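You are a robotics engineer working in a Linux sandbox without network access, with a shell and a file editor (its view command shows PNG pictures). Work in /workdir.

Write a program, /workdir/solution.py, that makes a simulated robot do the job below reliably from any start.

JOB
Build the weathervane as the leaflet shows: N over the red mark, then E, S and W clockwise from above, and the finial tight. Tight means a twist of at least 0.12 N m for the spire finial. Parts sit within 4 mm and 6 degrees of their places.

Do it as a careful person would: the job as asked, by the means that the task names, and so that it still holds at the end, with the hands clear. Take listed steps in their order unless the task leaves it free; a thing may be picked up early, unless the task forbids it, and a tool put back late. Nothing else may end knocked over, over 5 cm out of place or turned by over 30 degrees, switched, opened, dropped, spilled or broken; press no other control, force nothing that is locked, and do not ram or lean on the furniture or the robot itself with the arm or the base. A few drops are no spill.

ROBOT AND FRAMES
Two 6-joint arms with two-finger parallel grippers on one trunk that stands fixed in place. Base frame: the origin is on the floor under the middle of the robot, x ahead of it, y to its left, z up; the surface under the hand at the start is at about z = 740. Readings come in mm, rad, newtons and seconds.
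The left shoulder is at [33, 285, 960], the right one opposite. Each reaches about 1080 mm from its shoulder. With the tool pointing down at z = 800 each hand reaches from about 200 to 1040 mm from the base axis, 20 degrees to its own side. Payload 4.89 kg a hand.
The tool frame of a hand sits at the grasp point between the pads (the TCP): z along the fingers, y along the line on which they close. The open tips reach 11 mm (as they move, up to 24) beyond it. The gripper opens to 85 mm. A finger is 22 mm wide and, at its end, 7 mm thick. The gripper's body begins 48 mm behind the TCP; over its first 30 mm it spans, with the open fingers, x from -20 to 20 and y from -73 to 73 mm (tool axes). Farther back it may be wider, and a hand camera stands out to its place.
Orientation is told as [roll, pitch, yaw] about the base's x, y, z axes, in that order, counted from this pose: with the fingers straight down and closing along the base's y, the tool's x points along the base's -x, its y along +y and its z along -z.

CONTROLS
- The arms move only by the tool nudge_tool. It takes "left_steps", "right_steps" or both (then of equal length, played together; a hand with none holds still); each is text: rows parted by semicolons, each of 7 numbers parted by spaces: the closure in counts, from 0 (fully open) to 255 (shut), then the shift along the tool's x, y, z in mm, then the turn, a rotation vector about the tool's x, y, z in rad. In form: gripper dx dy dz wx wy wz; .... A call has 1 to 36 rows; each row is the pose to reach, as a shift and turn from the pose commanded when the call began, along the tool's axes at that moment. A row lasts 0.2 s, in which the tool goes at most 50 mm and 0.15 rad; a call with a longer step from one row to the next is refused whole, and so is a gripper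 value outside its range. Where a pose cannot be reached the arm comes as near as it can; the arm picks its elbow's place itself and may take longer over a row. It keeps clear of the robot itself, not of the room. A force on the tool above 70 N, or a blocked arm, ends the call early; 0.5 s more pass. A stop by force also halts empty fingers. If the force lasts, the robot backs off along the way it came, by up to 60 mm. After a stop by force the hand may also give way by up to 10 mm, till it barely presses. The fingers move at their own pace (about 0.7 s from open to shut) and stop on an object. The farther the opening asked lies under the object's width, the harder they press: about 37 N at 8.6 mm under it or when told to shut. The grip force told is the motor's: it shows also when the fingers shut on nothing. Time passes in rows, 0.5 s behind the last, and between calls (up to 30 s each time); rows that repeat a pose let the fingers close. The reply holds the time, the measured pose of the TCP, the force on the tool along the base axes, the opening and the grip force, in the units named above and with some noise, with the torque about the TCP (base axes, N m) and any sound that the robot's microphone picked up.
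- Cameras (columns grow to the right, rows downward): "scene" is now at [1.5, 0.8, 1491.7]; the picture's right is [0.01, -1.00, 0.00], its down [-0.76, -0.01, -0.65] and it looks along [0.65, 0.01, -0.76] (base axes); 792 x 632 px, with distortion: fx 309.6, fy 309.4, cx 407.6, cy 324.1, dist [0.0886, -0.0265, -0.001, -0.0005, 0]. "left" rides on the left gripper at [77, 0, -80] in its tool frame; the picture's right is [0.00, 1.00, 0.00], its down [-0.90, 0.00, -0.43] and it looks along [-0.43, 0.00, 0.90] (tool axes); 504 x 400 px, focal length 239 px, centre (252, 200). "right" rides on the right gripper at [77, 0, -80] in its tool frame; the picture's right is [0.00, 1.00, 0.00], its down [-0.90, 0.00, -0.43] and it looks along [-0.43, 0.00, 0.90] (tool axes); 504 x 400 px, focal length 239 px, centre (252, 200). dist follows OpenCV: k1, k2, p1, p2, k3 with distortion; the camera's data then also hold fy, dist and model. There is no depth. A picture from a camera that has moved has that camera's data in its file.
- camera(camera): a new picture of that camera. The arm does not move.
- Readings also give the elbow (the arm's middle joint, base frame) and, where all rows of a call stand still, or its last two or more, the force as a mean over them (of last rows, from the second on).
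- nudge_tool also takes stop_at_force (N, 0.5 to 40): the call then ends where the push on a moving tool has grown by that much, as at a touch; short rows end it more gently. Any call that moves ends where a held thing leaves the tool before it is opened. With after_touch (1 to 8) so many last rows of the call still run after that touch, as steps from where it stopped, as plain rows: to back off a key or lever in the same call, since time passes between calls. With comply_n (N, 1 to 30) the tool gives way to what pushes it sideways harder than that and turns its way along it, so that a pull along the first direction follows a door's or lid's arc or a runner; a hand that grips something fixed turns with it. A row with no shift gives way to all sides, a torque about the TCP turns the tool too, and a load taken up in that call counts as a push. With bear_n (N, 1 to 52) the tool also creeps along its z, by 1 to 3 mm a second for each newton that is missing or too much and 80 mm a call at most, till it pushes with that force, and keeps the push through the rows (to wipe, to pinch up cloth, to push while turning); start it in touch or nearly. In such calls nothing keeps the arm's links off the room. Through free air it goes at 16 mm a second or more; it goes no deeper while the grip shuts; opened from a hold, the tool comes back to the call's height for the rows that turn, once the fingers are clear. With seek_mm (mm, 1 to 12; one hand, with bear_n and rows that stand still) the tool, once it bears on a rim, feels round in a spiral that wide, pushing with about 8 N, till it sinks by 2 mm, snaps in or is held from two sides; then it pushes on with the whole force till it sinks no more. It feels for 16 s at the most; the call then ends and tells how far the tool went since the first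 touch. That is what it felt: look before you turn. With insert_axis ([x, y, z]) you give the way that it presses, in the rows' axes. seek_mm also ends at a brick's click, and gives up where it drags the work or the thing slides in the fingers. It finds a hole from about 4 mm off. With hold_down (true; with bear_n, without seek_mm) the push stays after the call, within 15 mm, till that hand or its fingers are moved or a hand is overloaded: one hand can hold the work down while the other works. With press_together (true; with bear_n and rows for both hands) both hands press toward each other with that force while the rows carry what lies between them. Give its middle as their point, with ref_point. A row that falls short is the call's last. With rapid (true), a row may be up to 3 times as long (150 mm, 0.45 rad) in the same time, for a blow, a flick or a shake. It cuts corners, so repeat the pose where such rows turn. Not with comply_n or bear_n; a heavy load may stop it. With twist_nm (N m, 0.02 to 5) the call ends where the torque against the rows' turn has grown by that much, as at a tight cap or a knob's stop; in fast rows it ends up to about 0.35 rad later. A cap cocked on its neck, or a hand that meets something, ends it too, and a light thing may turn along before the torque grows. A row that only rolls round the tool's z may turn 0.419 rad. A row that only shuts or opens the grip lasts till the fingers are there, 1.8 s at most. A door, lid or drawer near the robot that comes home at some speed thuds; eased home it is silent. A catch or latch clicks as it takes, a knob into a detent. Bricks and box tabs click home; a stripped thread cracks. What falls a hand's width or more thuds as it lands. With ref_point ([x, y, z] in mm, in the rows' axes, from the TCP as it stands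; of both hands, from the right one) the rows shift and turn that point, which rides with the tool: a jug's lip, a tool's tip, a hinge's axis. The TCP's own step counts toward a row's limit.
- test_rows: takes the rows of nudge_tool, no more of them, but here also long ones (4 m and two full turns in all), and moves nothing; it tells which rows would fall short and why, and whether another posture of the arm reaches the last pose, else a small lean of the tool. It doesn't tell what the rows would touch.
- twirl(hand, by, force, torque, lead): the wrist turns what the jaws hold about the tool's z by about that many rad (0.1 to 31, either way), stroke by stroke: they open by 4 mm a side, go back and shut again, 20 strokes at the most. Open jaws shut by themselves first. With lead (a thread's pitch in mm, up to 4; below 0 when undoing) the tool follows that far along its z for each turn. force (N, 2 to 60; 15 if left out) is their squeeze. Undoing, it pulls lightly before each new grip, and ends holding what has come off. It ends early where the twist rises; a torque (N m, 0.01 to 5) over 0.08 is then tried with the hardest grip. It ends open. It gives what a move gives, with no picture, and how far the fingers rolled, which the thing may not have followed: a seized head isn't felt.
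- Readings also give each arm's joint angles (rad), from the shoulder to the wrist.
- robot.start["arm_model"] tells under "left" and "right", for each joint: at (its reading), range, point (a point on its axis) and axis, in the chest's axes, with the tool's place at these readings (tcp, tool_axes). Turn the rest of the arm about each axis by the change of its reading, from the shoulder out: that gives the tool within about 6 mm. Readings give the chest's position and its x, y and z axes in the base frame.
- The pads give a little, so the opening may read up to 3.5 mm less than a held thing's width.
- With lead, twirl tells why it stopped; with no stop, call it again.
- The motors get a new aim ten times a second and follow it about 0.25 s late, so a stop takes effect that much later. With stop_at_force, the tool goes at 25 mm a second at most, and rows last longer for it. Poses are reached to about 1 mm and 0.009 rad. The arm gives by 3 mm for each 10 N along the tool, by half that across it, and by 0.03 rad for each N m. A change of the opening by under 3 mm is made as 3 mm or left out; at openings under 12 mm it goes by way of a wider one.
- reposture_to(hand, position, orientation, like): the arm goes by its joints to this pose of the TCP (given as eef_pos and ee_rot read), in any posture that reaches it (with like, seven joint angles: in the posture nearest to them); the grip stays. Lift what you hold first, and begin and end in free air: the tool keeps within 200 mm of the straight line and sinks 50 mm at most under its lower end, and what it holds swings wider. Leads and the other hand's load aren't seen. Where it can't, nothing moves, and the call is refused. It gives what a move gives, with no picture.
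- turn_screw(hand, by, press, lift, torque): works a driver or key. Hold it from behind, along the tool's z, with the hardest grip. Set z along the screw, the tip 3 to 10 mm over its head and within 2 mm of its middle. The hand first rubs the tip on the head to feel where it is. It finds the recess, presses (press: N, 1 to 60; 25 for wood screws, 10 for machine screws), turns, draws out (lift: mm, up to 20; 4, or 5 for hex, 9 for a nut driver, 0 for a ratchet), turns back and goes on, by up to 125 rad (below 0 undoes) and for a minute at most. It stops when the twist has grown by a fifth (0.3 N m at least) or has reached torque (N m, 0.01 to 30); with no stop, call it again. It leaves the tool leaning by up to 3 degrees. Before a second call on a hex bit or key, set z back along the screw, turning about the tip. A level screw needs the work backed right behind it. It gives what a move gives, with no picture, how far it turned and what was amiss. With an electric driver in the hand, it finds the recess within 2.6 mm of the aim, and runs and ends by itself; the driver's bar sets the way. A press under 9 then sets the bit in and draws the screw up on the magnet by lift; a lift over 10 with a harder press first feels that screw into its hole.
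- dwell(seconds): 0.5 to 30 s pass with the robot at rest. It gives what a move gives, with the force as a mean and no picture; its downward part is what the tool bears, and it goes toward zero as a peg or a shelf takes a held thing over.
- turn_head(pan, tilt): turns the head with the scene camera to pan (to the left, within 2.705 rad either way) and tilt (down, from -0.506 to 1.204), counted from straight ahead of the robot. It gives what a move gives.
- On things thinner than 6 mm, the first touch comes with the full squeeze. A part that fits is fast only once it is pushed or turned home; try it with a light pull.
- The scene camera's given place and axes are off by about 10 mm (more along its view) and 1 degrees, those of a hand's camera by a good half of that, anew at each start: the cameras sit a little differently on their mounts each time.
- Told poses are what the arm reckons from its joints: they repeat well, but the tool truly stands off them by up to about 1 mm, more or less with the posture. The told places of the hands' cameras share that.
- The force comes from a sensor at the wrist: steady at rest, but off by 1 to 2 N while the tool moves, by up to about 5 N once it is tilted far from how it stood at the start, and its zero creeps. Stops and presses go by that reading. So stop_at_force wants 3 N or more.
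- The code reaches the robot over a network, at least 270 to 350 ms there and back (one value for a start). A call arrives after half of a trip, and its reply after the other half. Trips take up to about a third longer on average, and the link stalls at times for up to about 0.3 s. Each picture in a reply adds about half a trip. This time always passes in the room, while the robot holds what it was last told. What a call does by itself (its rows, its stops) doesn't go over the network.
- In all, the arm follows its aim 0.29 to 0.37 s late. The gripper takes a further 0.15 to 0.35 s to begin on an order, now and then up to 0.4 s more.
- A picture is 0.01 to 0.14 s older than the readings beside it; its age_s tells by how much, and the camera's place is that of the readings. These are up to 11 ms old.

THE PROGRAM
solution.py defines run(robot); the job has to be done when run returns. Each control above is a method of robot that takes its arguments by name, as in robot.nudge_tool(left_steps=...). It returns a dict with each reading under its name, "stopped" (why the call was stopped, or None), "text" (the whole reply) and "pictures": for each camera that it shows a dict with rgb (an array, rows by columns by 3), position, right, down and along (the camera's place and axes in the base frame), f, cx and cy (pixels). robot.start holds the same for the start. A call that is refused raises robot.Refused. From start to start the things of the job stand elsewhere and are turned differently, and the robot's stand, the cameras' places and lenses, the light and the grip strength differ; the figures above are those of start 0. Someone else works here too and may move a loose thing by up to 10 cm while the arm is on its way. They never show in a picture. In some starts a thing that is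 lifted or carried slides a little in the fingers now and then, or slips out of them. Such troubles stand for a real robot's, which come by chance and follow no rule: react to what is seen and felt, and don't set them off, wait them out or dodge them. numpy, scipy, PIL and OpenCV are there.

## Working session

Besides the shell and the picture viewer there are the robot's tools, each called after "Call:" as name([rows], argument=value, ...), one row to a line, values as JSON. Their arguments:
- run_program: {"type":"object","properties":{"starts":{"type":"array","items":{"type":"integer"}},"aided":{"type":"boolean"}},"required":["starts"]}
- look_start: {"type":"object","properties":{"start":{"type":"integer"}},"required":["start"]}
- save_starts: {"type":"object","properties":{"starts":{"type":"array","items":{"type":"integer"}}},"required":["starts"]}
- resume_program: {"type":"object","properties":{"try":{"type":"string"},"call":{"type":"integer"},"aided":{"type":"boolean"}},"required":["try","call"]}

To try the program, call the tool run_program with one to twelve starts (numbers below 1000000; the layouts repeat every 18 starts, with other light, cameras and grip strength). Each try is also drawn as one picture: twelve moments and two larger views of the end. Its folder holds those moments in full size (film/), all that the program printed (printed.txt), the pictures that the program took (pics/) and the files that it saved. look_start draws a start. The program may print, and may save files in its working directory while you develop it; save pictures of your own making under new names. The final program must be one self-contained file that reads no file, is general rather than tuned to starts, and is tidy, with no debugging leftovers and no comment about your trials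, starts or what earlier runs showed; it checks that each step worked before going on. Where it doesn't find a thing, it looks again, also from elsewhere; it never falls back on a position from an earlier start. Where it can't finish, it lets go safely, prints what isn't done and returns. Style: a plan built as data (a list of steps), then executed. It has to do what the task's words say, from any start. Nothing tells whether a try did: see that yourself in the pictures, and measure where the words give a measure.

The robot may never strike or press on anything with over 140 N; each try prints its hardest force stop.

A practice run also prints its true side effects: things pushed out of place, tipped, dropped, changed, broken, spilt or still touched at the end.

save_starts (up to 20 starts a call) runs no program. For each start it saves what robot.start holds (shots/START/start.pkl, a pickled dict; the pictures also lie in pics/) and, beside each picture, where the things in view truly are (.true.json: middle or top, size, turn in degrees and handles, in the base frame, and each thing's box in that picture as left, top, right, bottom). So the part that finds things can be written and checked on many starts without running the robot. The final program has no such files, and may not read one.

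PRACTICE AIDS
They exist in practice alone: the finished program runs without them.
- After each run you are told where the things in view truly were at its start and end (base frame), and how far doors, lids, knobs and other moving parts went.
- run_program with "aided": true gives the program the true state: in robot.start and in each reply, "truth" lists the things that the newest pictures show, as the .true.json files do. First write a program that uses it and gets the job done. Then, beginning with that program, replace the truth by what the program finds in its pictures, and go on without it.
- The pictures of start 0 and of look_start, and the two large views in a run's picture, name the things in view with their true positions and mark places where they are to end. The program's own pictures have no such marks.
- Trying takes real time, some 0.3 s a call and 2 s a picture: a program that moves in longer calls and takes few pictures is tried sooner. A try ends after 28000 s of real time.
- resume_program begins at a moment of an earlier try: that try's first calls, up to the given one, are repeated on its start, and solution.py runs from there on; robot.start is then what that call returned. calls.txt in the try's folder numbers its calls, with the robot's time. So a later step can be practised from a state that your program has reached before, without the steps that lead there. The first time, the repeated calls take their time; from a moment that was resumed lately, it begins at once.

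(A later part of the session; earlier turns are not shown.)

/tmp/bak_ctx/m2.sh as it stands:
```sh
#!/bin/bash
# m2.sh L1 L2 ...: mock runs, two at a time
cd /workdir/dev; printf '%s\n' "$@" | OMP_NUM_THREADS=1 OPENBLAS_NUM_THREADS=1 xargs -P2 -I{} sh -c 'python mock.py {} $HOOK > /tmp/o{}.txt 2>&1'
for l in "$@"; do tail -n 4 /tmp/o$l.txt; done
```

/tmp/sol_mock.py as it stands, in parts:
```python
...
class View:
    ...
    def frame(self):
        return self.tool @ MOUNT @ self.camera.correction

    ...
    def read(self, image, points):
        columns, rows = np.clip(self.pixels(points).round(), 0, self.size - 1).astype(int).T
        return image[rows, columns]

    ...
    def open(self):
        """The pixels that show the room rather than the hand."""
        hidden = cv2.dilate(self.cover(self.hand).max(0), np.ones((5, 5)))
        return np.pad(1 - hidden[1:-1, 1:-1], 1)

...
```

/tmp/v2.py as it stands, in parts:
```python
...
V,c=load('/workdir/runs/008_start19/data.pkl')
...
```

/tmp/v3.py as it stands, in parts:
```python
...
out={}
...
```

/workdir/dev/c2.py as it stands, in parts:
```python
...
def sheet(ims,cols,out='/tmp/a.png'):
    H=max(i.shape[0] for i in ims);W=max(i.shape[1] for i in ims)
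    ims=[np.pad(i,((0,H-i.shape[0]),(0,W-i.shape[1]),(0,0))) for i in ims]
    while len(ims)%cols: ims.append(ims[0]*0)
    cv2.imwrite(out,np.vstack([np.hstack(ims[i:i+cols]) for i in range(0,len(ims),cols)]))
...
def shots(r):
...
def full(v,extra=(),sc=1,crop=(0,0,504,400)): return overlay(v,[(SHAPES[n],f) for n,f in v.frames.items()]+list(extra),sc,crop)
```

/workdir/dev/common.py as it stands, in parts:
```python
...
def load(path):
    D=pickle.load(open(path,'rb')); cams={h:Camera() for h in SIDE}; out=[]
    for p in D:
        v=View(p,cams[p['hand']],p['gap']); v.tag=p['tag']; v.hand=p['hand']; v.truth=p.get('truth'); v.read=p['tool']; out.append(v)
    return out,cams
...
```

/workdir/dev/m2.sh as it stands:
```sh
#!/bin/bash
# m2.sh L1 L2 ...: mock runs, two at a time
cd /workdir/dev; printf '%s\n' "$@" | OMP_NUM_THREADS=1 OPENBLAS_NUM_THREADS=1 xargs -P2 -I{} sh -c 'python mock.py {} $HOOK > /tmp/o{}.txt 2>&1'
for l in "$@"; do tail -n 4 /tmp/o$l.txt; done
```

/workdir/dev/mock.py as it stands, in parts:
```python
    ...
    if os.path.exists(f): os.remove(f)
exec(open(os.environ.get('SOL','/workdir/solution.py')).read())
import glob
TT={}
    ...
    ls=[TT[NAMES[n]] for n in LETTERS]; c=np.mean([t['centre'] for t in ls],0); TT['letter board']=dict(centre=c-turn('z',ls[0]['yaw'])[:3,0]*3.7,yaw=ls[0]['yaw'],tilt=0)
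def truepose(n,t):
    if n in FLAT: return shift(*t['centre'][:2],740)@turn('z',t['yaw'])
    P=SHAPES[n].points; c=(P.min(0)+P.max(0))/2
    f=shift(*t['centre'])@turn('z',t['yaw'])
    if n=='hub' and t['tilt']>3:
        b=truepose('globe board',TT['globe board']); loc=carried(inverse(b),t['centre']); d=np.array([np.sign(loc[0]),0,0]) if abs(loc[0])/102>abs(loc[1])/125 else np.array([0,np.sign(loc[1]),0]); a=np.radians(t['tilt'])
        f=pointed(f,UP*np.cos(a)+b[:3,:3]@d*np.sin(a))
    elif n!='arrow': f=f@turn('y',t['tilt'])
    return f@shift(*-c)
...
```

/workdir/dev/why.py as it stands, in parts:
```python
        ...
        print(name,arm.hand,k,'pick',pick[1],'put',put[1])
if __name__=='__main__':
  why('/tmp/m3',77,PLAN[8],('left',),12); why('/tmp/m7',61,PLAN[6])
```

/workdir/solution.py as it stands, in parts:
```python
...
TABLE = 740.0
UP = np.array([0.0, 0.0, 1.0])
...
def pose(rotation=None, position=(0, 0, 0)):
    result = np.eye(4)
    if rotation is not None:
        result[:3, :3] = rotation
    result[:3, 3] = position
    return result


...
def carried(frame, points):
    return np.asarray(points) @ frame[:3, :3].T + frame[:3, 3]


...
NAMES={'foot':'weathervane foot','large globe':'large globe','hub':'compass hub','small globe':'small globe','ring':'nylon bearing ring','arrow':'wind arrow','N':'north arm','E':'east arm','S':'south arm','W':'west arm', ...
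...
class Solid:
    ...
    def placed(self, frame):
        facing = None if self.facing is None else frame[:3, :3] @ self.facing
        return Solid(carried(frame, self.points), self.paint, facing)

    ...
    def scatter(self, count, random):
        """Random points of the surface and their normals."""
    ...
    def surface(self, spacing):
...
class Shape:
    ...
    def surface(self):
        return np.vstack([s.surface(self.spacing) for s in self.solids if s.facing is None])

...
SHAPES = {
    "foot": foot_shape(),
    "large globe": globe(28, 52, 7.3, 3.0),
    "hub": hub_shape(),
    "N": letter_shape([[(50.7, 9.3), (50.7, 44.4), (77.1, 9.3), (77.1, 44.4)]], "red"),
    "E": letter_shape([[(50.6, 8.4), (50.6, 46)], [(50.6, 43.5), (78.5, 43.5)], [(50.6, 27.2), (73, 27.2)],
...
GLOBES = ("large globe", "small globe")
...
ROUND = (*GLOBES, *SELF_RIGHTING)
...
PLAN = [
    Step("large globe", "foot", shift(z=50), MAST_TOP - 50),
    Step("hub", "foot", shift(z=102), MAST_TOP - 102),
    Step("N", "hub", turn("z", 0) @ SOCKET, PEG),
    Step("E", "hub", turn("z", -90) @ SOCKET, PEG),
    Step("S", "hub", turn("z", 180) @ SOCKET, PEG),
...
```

```bash
cd /workdir/dev; grep -E "^\[(7[5-9]|8[0-3])\]" ../runs/023_start49/log.txt | cut -c1-150; cp ../solution.py /tmp/sol_mock.py; (SOL=/tmp/sol_mock.py timeout 570 ./m2.sh 0 13 6 7) 2>&1 | cut -c1-200
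```

```text
[75] update 2 0.73 [1.4 1.6] arrow d[-0.3 -0.3 -1.1] tilt 2/2 yaw 0.0
[75] move arrow left 24.98 0 slant 0
[76] before 0.44 [2.6 2.2]
[76] final [0.3 1.1] arrow d[-0.2 -0.4 -1.2] tilt 2/2 yaw 0.0
[76] gap 17.20 [ 0.1 -0.2  0.3 -0.1  0.   0. ] [-0.4  0.1  0. ]
[77] load 1 0.54 [ 0.  -0.1 -0.1  0.1  1.   0. ]
[77]   held arrow d[-0.2 -0.7 -0.9] tilt 1/2 yaw 0.0
[77] put direct [0. 0.]
[78] load 1 0.63 [ 0.2  0.   3.   0.1 -0.5  0.1]
[78]   held arrow d[ 0.6 -0.5 -2.2] tilt 1/5 yaw -0.2
[78] update 1 0.79 [0.3 0.1] foot d[ 0.   0.2 -0.3] tilt 0/0 yaw -0.0
[80] load 2 0.57 [ 1.7  0.2 -1.9  0.  -3.4 -0.1]
[80]   shown arrow d[-0.7  0.9  0.1] tilt 4/5 yaw 0.0
[80] put direct [0. 0.]
[81] load 1 0.63 [ 0.  -0.2  0.4  0.1  2.3 -0. ]
[81]   held arrow d[-0.6  0.6  0.7] tilt 2/1 yaw -0.2
[81] update 1 0.81 [0.4 0. ] foot d[ 0.5  0.4 -0.2] tilt 0/0 yaw 0.0
[81] left stop row 12: the force  [  1.9  -0.1 -22.8] [-3.7 -1.6 -2.1]
[81] lower True [-3.6 -1.5 -0.8] [-1.6 -0.3 31.8]
[81] left stop row 19: the force  [ 1.5 -0.  -3.7] [-1.   0.3  0.5]
[81] lower True [-0.9  0.4  1.8] [-1.4 -0.1 -0.3]
[83] update 2 0.57 [1.9 2. ] arrow d[ 1.1 -0.2 -1.7] tilt 2/2 yaw 0.0
The weathervane is built and its finial is tight.
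0 calls 230 rows 1583 pics 92 98s off [0.1, 0.0, 0.4, 0.1, 0.3, 0.3, 0.0, 0.0, 0.2, 0.1]
The weathervane is built and its finial is tight.
13 calls 242 rows 1819 pics 92 110s off [0.1, 0.1, 0.3, 0.1, 0.1, 0.3, 0.0, 0.0, 0.3, 0.1]
The weathervane is built and its finial is tight.
6 calls 228 rows 1611 pics 90 93s off [0.1, 0.0, 0.2, 0.4, 0.2, 0.1, 0.0, 0.2, 0.1, 0.0]
The weathervane is built and its finial is tight.
7 calls 251 rows 1716 pics 99 103s off [0.0, 0.1, 0.1, 0.0, 0.1, 0.2, 0.0, 0.0, 0.4, 0.1]
```

Call:
run_program(starts=[54,39,40,44,45], aided=true)

```text
start 54: the program ran to its end; ended at 1002 s after 358 calls; force stops 0; side effects: none; picture: runs/024_start54/film.png
truly, at the start (base frame, mm): weathervane foot middle [608.0, -29.0, 850.0], turned -50.0 degrees; large globe middle [814.0, 239.0, 766.0], turned -82.0 degrees; compass hub middle [504.0, 379.0, 761.0], turned 37.0 degrees; small globe middle [457.0, 152.0, 776.0], turned 139.0 degrees; nylon bearing ring middle [577.0, 242.0, 774.0], turned -95.0 degrees; wind arrow middle [663.0, 245.0, 793.0], turned -95.0 degrees; north arm middle [569.0, -443.0, 789.0], turned -108.0 degrees; east arm middle [465.0, -277.0, 789.0], turned -108.0 degrees; south arm middle [426.0, -397.0, 789.0], turned -108.0 degrees; west arm middle [607.0, -325.0, 789.0], turned -108.0 degrees; spire finial middle [744.0, -50.0, 762.0], turned -118.0 degrees; weathervane leaflet middle [797.0, -421.0, 873.0], turned -90.0 degrees; letter board middle [519.0, -356.0, 758.0], turned -108.0 degrees; globe board middle [567.0, 235.0, 766.0], turned -95.0 degrees
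truly, at the end (base frame, mm): weathervane foot middle [608.0, -29.0, 850.0], turned -50.0 degrees; large globe middle [608.0, -30.0, 816.0], turned -165.0 degrees; compass hub middle [608.0, -30.0, 855.0], turned -140.0 degrees; small globe middle [608.0, -30.0, 886.0], turned 102.0 degrees; nylon bearing ring middle [608.0, -30.0, 910.0], turned -95.0 degrees; wind arrow middle [605.0, -25.0, 937.0], turned -49.0 degrees; north arm middle [653.0, -82.0, 876.0], turned -50.0 degrees; east arm middle [556.0, -74.0, 876.0], turned -140.0 degrees; south arm middle [563.0, 23.0, 876.0], turned 130.0 degrees; west arm middle [662.0, 16.0, 876.0], turned 40.0 degrees; spire finial middle [608.0, -29.0, 972.0], turned -15.0 degrees; letter board middle [518.0, -356.0, 758.0], turned -108.0 degrees
The weathervane is built and its finial is tight.

start 39: the program ran to its end; ended at 946 s after 327 calls; force stops 0; side effects: none; picture: runs/024_start39/film.png
truly, at the start (base frame, mm): weathervane foot middle [835.0, 34.0, 850.0], turned -29.0 degrees; large globe middle [623.0, 202.0, 766.0], turned -61.0 degrees; compass hub middle [786.0, 405.0, 771.0], turned -73.0 degrees; small globe middle [976.0, 107.0, 758.0], turned 31.0 degrees; nylon bearing ring middle [896.0, 366.0, 774.0], turned -83.0 degrees; wind arrow middle [979.0, 387.0, 793.0], turned -83.0 degrees; north arm middle [883.0, -293.0, 789.0], turned -92.0 degrees; east arm middle [737.0, -162.0, 789.0], turned -92.0 degrees; south arm middle [733.0, -288.0, 789.0], turned -92.0 degrees; west arm middle [887.0, -170.0, 789.0], turned -92.0 degrees; spire finial middle [731.0, 210.0, 762.0], turned -107.0 degrees; globe board middle [887.0, 358.0, 766.0], turned -83.0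 degrees; letter board middle [810.0, -223.0, 758.0], turned -92.0 degrees
truly, at the end (base frame, mm): weathervane foot middle [835.0, 34.0, 850.0], turned -29.0 degrees; large globe middle [835.0, 34.0, 816.0], turned -88.0 degrees; compass hub middle [835.0, 34.0, 855.0], turned -119.0 degrees; small globe middle [835.0, 34.0, 886.0], turned 123.0 degrees; nylon bearing ring middle [835.0, 34.0, 910.0], turned -149.0 degrees; wind arrow middle [831.0, 36.0, 937.0], turned -29.0 degrees; north arm middle [896.0, 0.0, 876.0], turned -29.0 degrees; east arm middle [802.0, -26.0, 876.0], turned -119.0 degrees; south arm middle [775.0, 67.0, 876.0], turned 151.0 degrees; west arm middle [869.0, 95.0, 876.0], turned 61.0 degrees; spire finial middle [835.0, 34.0, 972.0], turned -119.0 degrees
The weathervane is built and its finial is tight.

start 40: the program ran to its end; ended at 1049 s after 377 calls; force stops 0; side effects: none; picture: runs/024_start40/film.png
truly, at the start (base frame, mm): weathervane foot middle [587.0, 67.0, 850.0], turned -55.0 degrees; large globe middle [641.0, 254.0, 784.0], turned 118.0 degrees; compass hub middle [793.0, 126.0, 753.0], turned -159.0 degrees; small globe middle [864.0, 372.0, 758.0], turned 26.0 degrees; nylon bearing ring middle [720.0, 331.0, 774.0], turned -98.0 degrees; wind arrow middle [806.0, 330.0, 793.0], turned -98.0 degrees; north arm middle [655.0, -371.0, 789.0], turned -120.0 degrees; east arm middle [588.0, -187.0, 789.0], turned -120.0 degrees; south arm middle [525.0, -296.0, 789.0], turned -120.0 degrees; west arm middle [717.0, -264.0, 789.0], turned -120.0 degrees; spire finial middle [447.0, 142.0, 762.0], turned 118.0 degrees; globe board middle [709.0, 325.0, 766.0], turned -98.0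 degrees; letter board middle [623.0, -275.0, 758.0], turned -120.0 degrees
truly, at the end (base frame, mm): weathervane foot middle [587.0, 67.0, 850.0], turned -55.0 degrees; large globe middle [586.0, 67.0, 816.0], turned 96.0 degrees; compass hub middle [587.0, 67.0, 855.0], turned -145.0 degrees; small globe middle [587.0, 67.0, 886.0], turned -45.0 degrees; nylon bearing ring middle [587.0, 67.0, 910.0], turned -124.0 degrees; wind arrow middle [584.0, 71.0, 937.0], turned -55.0 degrees; north arm middle [626.0, 10.0, 876.0], turned -55.0 degrees; east arm middle [530.0, 28.0, 876.0], turned -145.0 degrees; south arm middle [547.0, 124.0, 876.0], turned 125.0 degrees; west arm middle [645.0, 107.0, 876.0], turned 35.0 degrees; spire finial middle [587.0, 67.0, 972.0], turned 141.0 degrees
Fitting the S: the part left the fingers
The weathervane is built and its finial is tight.

start 44: the program ran to its end; ended at 1049 s after 372 calls; force stops 0; side effects: none; picture: runs/024_start44/film.png
truly, at the start (base frame, mm): weathervane foot middle [689.0, -16.0, 850.0], turned 85.0 degrees; large globe middle [478.0, -58.0, 766.0], turned -111.0 degrees; compass hub middle [671.0, 429.0, 765.0], turned 137.0 degrees; small globe middle [689.0, 182.0, 758.0], turned -51.0 degrees; nylon bearing ring middle [670.0, 317.0, 774.0], turned -97.0 degrees; wind arrow middle [755.0, 317.0, 793.0], turned -97.0 degrees; north arm middle [698.0, -360.0, 789.0], turned -89.0 degrees; east arm middle [545.0, -238.0, 789.0], turned -89.0 degrees; south arm middle [548.0, -364.0, 789.0], turned -89.0 degrees; west arm middle [695.0, -236.0, 789.0], turned -89.0 degrees; spire finial middle [538.0, 79.0, 762.0], turned -46.0 degrees; globe board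 middle [659.0, 311.0, 766.0], turned -97.0 degrees; letter board middle [621.0, -295.0, 758.0], turned -89.0 degrees; weathervane leaflet middle [894.0, -353.0, 873.0], turned -86.0 degrees
truly, at the end (base frame, mm): weathervane foot middle [689.0, -16.0, 850.0], turned 85.0 degrees; large globe middle [689.0, -16.0, 816.0], turned -130.0 degrees; compass hub middle [689.0, -16.0, 855.0], turned 84.0 degrees; small globe middle [689.0, -16.0, 886.0], turned -153.0 degrees; nylon bearing ring middle [689.0, -16.0, 910.0], turned -140.0 degrees; wind arrow middle [689.0, -21.0, 937.0], turned 86.0 degrees; north arm middle [697.0, 53.0, 876.0], turned 84.0 degrees; east arm middle [758.0, -24.0, 876.0], turned -6.0 degrees; south arm middle [682.0, -85.0, 876.0], turned -96.0 degrees; west arm middle [619.0, -8.0, 876.0], turned 174.0 degrees; spire finial middle [689.0, -16.0, 972.0], turned -42.0 degrees
The weathervane is built and its finial is tight.

start 45: the program ran to its end; ended at 788 s after 257 calls; force stops 0; side effects: none; picture: runs/024_start45/film.png
truly, at the start (base frame, mm): weathervane foot middle [536.0, -70.0, 850.0], turned 172.0 degrees; large globe middle [619.0, 354.0, 784.0], turned 142.0 degrees; compass hub middle [553.0, 164.0, 753.0], turned -97.0 degrees; small globe middle [917.0, 248.0, 758.0], turned 100.0 degrees; nylon bearing ring middle [740.0, 275.0, 774.0], turned -90.0 degrees; wind arrow middle [825.0, 286.0, 793.0], turned -90.0 degrees; north arm middle [832.0, -327.0, 789.0], turned -91.0 degrees; east arm middle [685.0, -197.0, 789.0], turned -91.0 degrees; south arm middle [682.0, -323.0, 789.0], turned -91.0 degrees; west arm middle [835.0, -203.0, 789.0], turned -91.0 degrees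; spire finial middle [612.0, -444.0, 762.0], turned 87.0 degrees; globe board middle [730.0, 268.0, 766.0], turned -90.0 degrees; letter board middle [759.0, -258.0, 758.0], turned -91.0 degrees
truly, at the end (base frame, mm): weathervane foot middle [536.0, -70.0, 850.0], turned 172.0 degrees; large globe middle [536.0, -69.0, 816.0], turned 106.0 degrees; compass hub middle [536.0, -70.0, 855.0], turned -98.0 degrees; small globe middle [917.0, 248.0, 758.0], turned 100.0 degrees; nylon bearing ring middle [740.0, 275.0, 774.0], turned -90.0 degrees; wind arrow middle [825.0, 286.0, 793.0], turned -90.0 degrees; north arm middle [473.0, -162.0, 745.0], turned 153.0 degrees; east arm middle [685.0, -197.0, 789.0], turned -91.0 degrees; south arm middle [682.0, -323.0, 789.0], turned -91.0 degrees; west arm middle [835.0, -203.0, 789.0], turned -91.0 degrees; spire finial middle [612.0, -444.0, 762.0], turned 87.0 degrees
Fitting the N: the part left the fingers
Fitting the N: there is no grip for the N
Fitting the N: there is no grip for the N
Fitting the N: there is no grip for the N
Fitting the N: there is no grip for the N
Fitting the N: there is no grip for the N
Fitting the N: there is no grip for the N
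Fitting the N: there is no grip for the N
Stopped because the N could not be fitted. Not fitted: N, E, S, W, small globe, ring, arrow, finial.
```

```bash
cd /workdir/dev; grep -vE "held|check|letter \[" ../runs/024_start45/log.txt | sed -n 28,75p | cut -c1-170; python - <<'E'
exec(open('c2.py').read())
S=shots('024_start45')
idx=[i for i in range(len(S))][-2:]
print(len(S)); 
for i in range(len(S)-20,len(S)): 
    v=S[i]; print(i,v.p['hand'],v.frame[:3,3])
E
```

```text
[24]   shown large globe d[-0.6  0.   0.3] tilt 7/1 yaw 0.0
[24] put direct [0. 0.]
[25] load 1 0.71 [-0.1  0.   0.1  0.  -0.   0. ]
[25] update 1 0.60 [0.4 0. ] foot d[-0.9  0.3 -0.2] tilt 0/0 yaw 0.2
[25] left stop row 14: the force  [-12.6   0.1 -15.2] [ 1.9 -3.3  1.4]
[25] lower True [ 1.5 -3.   1. ] [ 1.3 -0.8 74.5]
[25] lower False [ 3.5 -2.5  7.7] [ 0.5 -0.3 -0.1]
[27] update 2 0.59 [1.1 1.7] large globe d[-0.7 -0.2 -0.2] tilt 1/0 yaw 0.0
[29] update 2 0.78 [0.7 1. ] hub d[-0.3  0.4  0.4] tilt 1/0 yaw 0.2
[29] move hub left 22.03 11 slant 42
[30] before 0.68 [1.1 0.5]
[30] final [0. 0.] hub d[-0.3  0.4  0. ] tilt 0/0 yaw 0.1
[30] gap 77.10 [ 0.3 -0.2 -0.  -0.   0.   0. ] [1.3 1.6 0.2]
[31] load 1 0.69 [ 0.2 -0.1 -0.1  0.1  0.1  0. ]
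[31] put direct [0. 0.]
[32] load 1 0.19 [-0.3 -0.1  1.9  0.   4.3 -0. ]
[32] update 1 0.43 [0.2 0.1] foot d[-0.9  0.1 -0.3] tilt 0/0 yaw 0.2
[32] lower False [-0.6 -0.4  4.2] [ 0.3 -0.1 -0. ]
[34] update 2 0.73 [0.5 0.5] hub d[-0.7  0.   0.4] tilt 1/0 yaw 0.2
[36] update 2 0.82 [1.1 1. ] N d[ 0.2 -0.1  1.2] tilt 1/2 yaw -0.8
[36] move N right 31.69 1 slant 12
[37] before 0.75 [0.6 0.3]
[37] final [0.1 0.1] N d[ 0.2 -0.1  1.2] tilt 1/2 yaw -0.9
[37] gap 12.20 [ 0.2  0.  -0.4 -0.1 -0.2 -0.2] [ 0.   0.5 -0.3]
[38] load 1 0.75 [ 0.  -0.1  0.9 -0.  -0.6 -0. ]
[38] put direct [0. 0.]
[38] TROUBLE the part left the fingers
[44] find ['N'] [0.8] ['N d[-0.3 -0.2  0.7] tilt 92/90 yaw 1.2']
[46] update 2 0.88 [0.8 2.9] N d[ 0.1 -0.1  0.9] tilt 90/90 yaw 0.8
[46] TROUBLE there is no grip for the N
[54] update 2 0.87 [0.1 0.1] N d[ 0.2 -0.1  1. ] tilt 90/90 yaw 0.8
[54] TROUBLE there is no grip for the N
[62] update 2 0.86 [0.2 0.3] N d[ 0.1 -0.2  1.1] tilt 89/90 yaw 0.7
[62] TROUBLE there is no grip for the N
[70] update 2 0.87 [0.3 0.3] N d[ 0.2 -0.3  0.9] tilt 89/90 yaw 0.9
[70] TROUBLE there is no grip for the N
[78] update 2 0.88 [0.4 0.7] N d[ 0.  -0.2  1.2] tilt 90/90 yaw 0.8
[78] TROUBLE there is no grip for the N
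[86] update 2 0.87 [0.3 0.3] N d[ 0.  -0.3  0.9] tilt 90/90 yaw 0.7
[86] TROUBLE there is no grip for the N
[94] update 2 0.86 [0.6 0.3] N d[-0.2 -0.1  0.6] tilt 90/90 yaw 0.9
[94] TROUBLE there is no grip for the N
95
75 left [ 735.72  300.48 1180.53]
76 left [ 615.42   59.69 1180.64]
77 right [ 415.33 -270.62  849.61]
78 right [ 455.7  -136.49  901.61]
79 right [ 457.52 -324.05 1181.32]
80 right [ 737.77 -293.44 1181.06]
81 right [ 617.54  -53.51 1181.33]
82 left [ 455.99  329.52 1180.82]
83 left [ 735.56  300.31 1179.58]
84 left [ 616.04   60.16 1180.98]
85 right [ 414.51 -269.87  849.86]
86 right [ 456.03 -135.59  902.01]
87 right [ 457.04 -323.4  1181.72]
88 right [ 736.9  -293.63 1181.16]
89 right [ 617.19  -53.16 1181.77]
90 left [ 455.75  329.54 1180.5 ]
91 left [ 736.15  300.54 1180.11]
92 left [ 615.91   60.31 1180.48]
93 right [ 413.88 -269.52  849.74]
94 right [ 456.13 -135.26  901.87]
```

```bash
cd /workdir/dev; grep -E "^\[(19|2[0-7]|3[0-3])\]" ../runs/024_start45/log.txt | cut -c1-150; python - <<'E'
exec(open('c2.py').read())
S=shots('024_start45')
sheet([full(S[i],sc=1.2) for i in (93,94,87,32)],2)
E
```

```text
[19] update 2 0.78 [1. 2.] large globe d[-0.1 -0.  -0.8] tilt 1/0 yaw 0.0
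[19] bore 0.81 0.85
[19] update 2 0.79 [1.2 2.2] large globe d[-0.1 -0.  -0.9] tilt 1/0 yaw 0.0
[19] move large globe left 11.81 4 slant 44
[20] before 0.86 [2.5 3.3]
[20] final [0.2 0.3] large globe d[-0.1  0.2  0. ] tilt 0/0 yaw 0.0
[20] gap 53.80 [ 0.4 -0.1  0.   0.1  0.1  0.1] [1.5 1.  0.4]
[21] load 1 0.65 [-0.2 -0.   0.2  0.  -1.5 -0. ]
[21]   held large globe d[ 0.6  0.2 -0.6] tilt 1/0 yaw 0.0
[21] put direct [0. 0.]
[22] load 1 0.70 [-0.3 -0.1 -0.   0.  -3.9 -0. ]
[22]   held large globe d[ 0.4 -0.5 -0.7] tilt 4/1 yaw 0.0
[22] update 1 0.54 [0.4 0. ] foot d[-0.8 -0.1 -0.5] tilt 0/0 yaw 0.2
[24] load 2 0.75 [ 0.3  0.  -0.2  0.  -3.   0. ]
[24]   shown large globe d[-0.6  0.   0.3] tilt 7/1 yaw 0.0
[24] put direct [0. 0.]
[25] load 1 0.71 [-0.1  0.   0.1  0.  -0.   0. ]
[25]   held large globe d[-0.3 -0.7  0.3] tilt 0/8 yaw 0.0
[25] update 1 0.60 [0.4 0. ] foot d[-0.9  0.3 -0.2] tilt 0/0 yaw 0.2
[25] left stop row 14: the force  [-12.6   0.1 -15.2] [ 1.9 -3.3  1.4]
[25] lower True [ 1.5 -3.   1. ] [ 1.3 -0.8 74.5]
[25] lower False [ 3.5 -2.5  7.7] [ 0.5 -0.3 -0.1]
[27] update 2 0.59 [1.1 1.7] large globe d[-0.7 -0.2 -0.2] tilt 1/0 yaw 0.0
[30] before 0.68 [1.1 0.5]
[30] final [0. 0.] hub d[-0.3  0.4  0. ] tilt 0/0 yaw 0.1
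[30] gap 77.10 [ 0.3 -0.2 -0.  -0.   0.   0. ] [1.3 1.6 0.2]
[31] load 1 0.69 [ 0.2 -0.1 -0.1  0.1  0.1  0. ]
[31]   held hub d[-0.   0.6 -0.1] tilt 0/0 yaw 0.2
[31] put direct [0. 0.]
[32] load 1 0.19 [-0.3 -0.1  1.9  0.   4.3 -0. ]
[32]   held hub d[ 0.1 -0.3  0.2] tilt 4/4 yaw 0.4
[32] update 1 0.43 [0.2 0.1] foot d[-0.9  0.1 -0.3] tilt 0/0 yaw 0.2
[32] lower False [-0.6 -0.4  4.2] [ 0.3 -0.1 -0. ]
```

View /tmp/a.png

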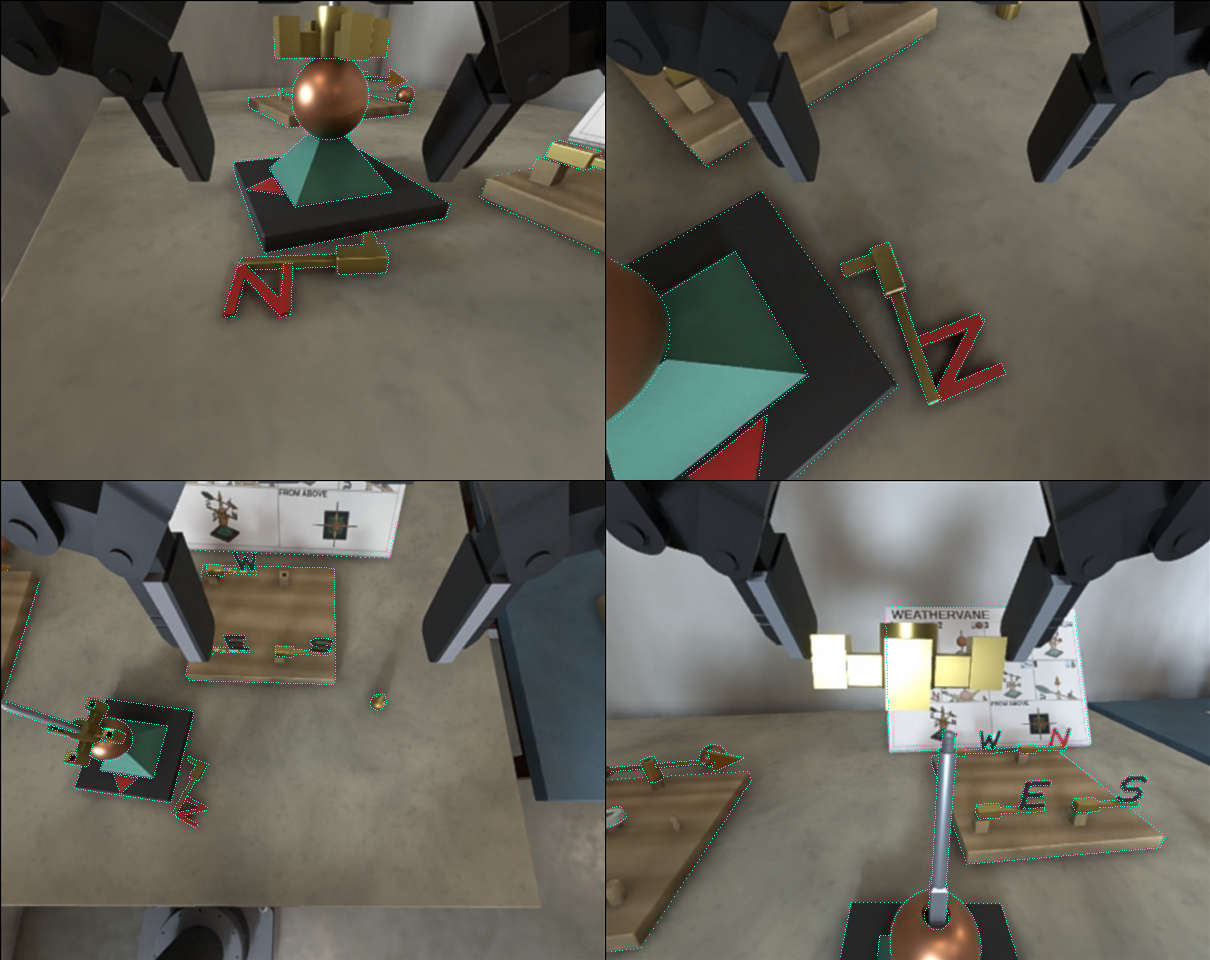

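```bash
cd /workdir/dev; cat > drop.py <<'E'
"""python drop.py SEED N: rough resting poses of dropped parts -> /tmp/drops_SEED.pkl"""
import sys,os,json,glob,time; os.chdir('/tmp')
src=open('/workdir/dev/mock.py').read()
exec(open('/workdir/solution.py').read())
def layout(L):
    g=dict(globals()); g['L']=L
    exec(src[src.index('import glob'):src.index('def rgb')],g)
    return {n:g['truepose'](n,g['TT'][k]) for n,k in NAMES.items() if k in g['TT']}
def state(L,k):
    P=layout(L); start=P[PLAN[k].part]
    for s in PLAN[:k]: P[s.part]=P[s.on]@s.place
    del P[PLAN[k].part]
    return P,start
def settle(name,P,xy,rng):
    sh=SHAPES[name]; so=[s for s in sh.solids if s.facing is None]
    w=np.array([s.hull.volume*(1 if s.paint=='brass' or len(so)==1 else .6) for s in so]); com=np.average([s.middle for s in so],0,w)
    pts=np.vstack([s.points for s in so]+[sh.surface[rng.permutation(len(sh.surface))[:250]]])-com
    if name in GLOBES: pts=so[0].points-com
    q=np.vstack([(s.scatter(200,rng)[0]-s.middle)*.8+s.middle-com for s in so]); ww=np.repeat(w/w.sum()/200,200)
    I=np.eye(3)*(ww@(q**2).sum(1))-(q.T*ww)@q; Ii=np.linalg.inv(I)
    env=[s.placed(f) for n,f in P.items() for s in SHAPES[n].solids if s.facing is None]
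    lo=np.array([s.points.min(0) for s in env]); hi=np.array([s.points.max(0) for s in env])
    R=Rotation.random(random_state=rng.integers(1e9)).as_matrix(); rad=np.linalg.norm(pts,axis=1).max()
    x=np.r_[xy,TABLE+60+rad]; v=np.r_[rng.normal(size=2)*80,-200.]; om=rng.normal(size=3)*4; dt=6e-4; still=0
    for it in range(5000):
        r=pts@R.T; p=r+x; C=[]
        m=p[:,2]<TABLE
        if m.any(): C.append((r[m],np.tile(UP,(m.sum(),1)),TABLE-p[m,2]))
        for j in np.nonzero((lo<p.max(0)).all(1)&(hi>p.min(0)).all(1))[0]:
            i=np.nonzero((p>lo[j]).all(1)&(p<hi[j]).all(1))[0]
            if len(i):
                d=p[i]@env[j].planes[:,:3].T+env[j].planes[:,3]; k=d.argmax(1); dd=d.max(1); m=dd<0
                if m.any(): C.append((r[i[m]],env[j].planes[k[m],:3],-dd[m]))
        F=np.array([0,0,-9810.]); T=np.zeros(3); Iw=R@Ii@R.T
        if C:
            rr,nn,dd=(np.concatenate(c) for c in zip(*C)); vel=v+np.cross(om,rr); vn=(vel*nn).sum(1); vt=vel-vn[:,None]*nn
            fn=np.maximum(6e4*dd-120*vn*np.minimum(dd/.1,1),0)/len(dd)**.7
            sp=np.linalg.norm(vt,axis=1)+1e-9; f=fn[:,None]*nn-vt*np.minimum(.5*fn/sp,120/len(dd))[:,None]
            F=F+f.sum(0); T=np.cross(rr,f).sum(0); om*=1-dt*(12 if name in ROUND else 3)
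        v=v+F*dt; v[2]=max(v[2],-500); om=om+Iw@T*dt; x=x+v*dt; R=Rotation.from_rotvec(om*dt).as_matrix()@R
        still=still+1 if np.linalg.norm(v)<18 and np.linalg.norm(om)<.25 else 0
        if still>150: break
    return pose(R,x-R@com),still>150
if __name__=='__main__':
    rng=np.random.default_rng(int(sys.argv[1])); out=[]
    while len(out)<int(sys.argv[2]):
        L,k=int(rng.integers(18)),int(rng.integers(10)); P,start=state(L,k); n=PLAN[k].part
        u=min(1,rng.uniform(0,1.2)); xy=(start[:2,3]*(1-u)+P['foot'][:2,3]*u)+rng.normal(size=2)*40
        if np.linalg.norm(xy-P['foot'][:2,3])<45: continue
        f,ok=settle(n,P,xy,rng); c=carried(f,SHAPES[n].middle)
        if ok and c[0]>300 and c[2]<TABLE+80: out.append((L,k,f)); pickle.dump(out,open(f'/tmp/drops_{sys.argv[1]}.pkl','wb'))
E
for s in 1 2; do OMP_NUM_THREADS=1 OPENBLAS_NUM_THREADS=1 timeout 500 python drop.py $s 110 & done; wait; python - <<'E'
import pickle,numpy as np
for s in (1,2):
    D=pickle.load(open(f'/tmp/drops_{s}.pkl','rb')); print(len(D),np.bincount([d[1] for d in D]))
    print([(d[1],int(np.degrees(np.arccos(d[2][2,2]))),int(d[2][2,3]-740)) for d in D[:40]])
E
```

```text
110 [14  9 12 13 15 11 12 11  7  6]
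[(5, 90, 21), (6, 0, 0), (7, 179, 11), (8, 90, 26), (9, 108, 14), (6, 84, 17), (4, 15, 36), (7, 0, 0), (1, 90, 37), (6, 123, 29), (0, 85, 25), (4, 51, 14), (0, 0, 0), (1, 0, 0), (0, 123, 41), (1, 89, 31), (1, 179, 25), (3, 90, 6), (4, 90, 25), (2, 90, 7), (6, 0, 0), (3, 81, 6), (3, 113, 10), (4, 61, 11), (2, 90, 6), (8, 89, 18), (9, 108, 14), (4, 91, 19), (3, 90, 25), (8, 81, 10), (3, 90, 21), (7, 89, 28), (2, 90, 7), (5, 90, 7), (0, 21, 3), (0, 47, 10), (6, 59, 10), (3, 90, 7), (3, 90, 7), (2, 90, 7)]
110 [13 17  8 10 12 10 12 11  8  9]
[(2, 90, 25), (2, 79, 24), (5, 88, 26), (2, 90, 7), (7, 89, 28), (5, 147, 12), (4, 90, 25), (0, 40, 7), (6, 120, 28), (9, 85, 11), (7, 89, 10), (1, 0, 0), (1, 90, 31), (1, 22, 14), (7, 89, 24), (1, 26, 14), (0, 56, 13), (0, 103, 33), (5, 90, 7), (1, 167, 27), (3, 81, 6), (6, 114, 26), (8, 56, 9), (6, 75, 14), (3, 100, 18), (5, 90, 7), (3, 82, 25), (2, 15, 18), (7, 89, 28), (7, 90, 28), (4, 90, 22), (8, 90, 26), (3, 119, 11), (4, 89, 7), (5, 89, 7), (2, 90, 25), (9, 108, 14), (3, 90, 7), (5, 90, 7), (0, 46, 9)]
```

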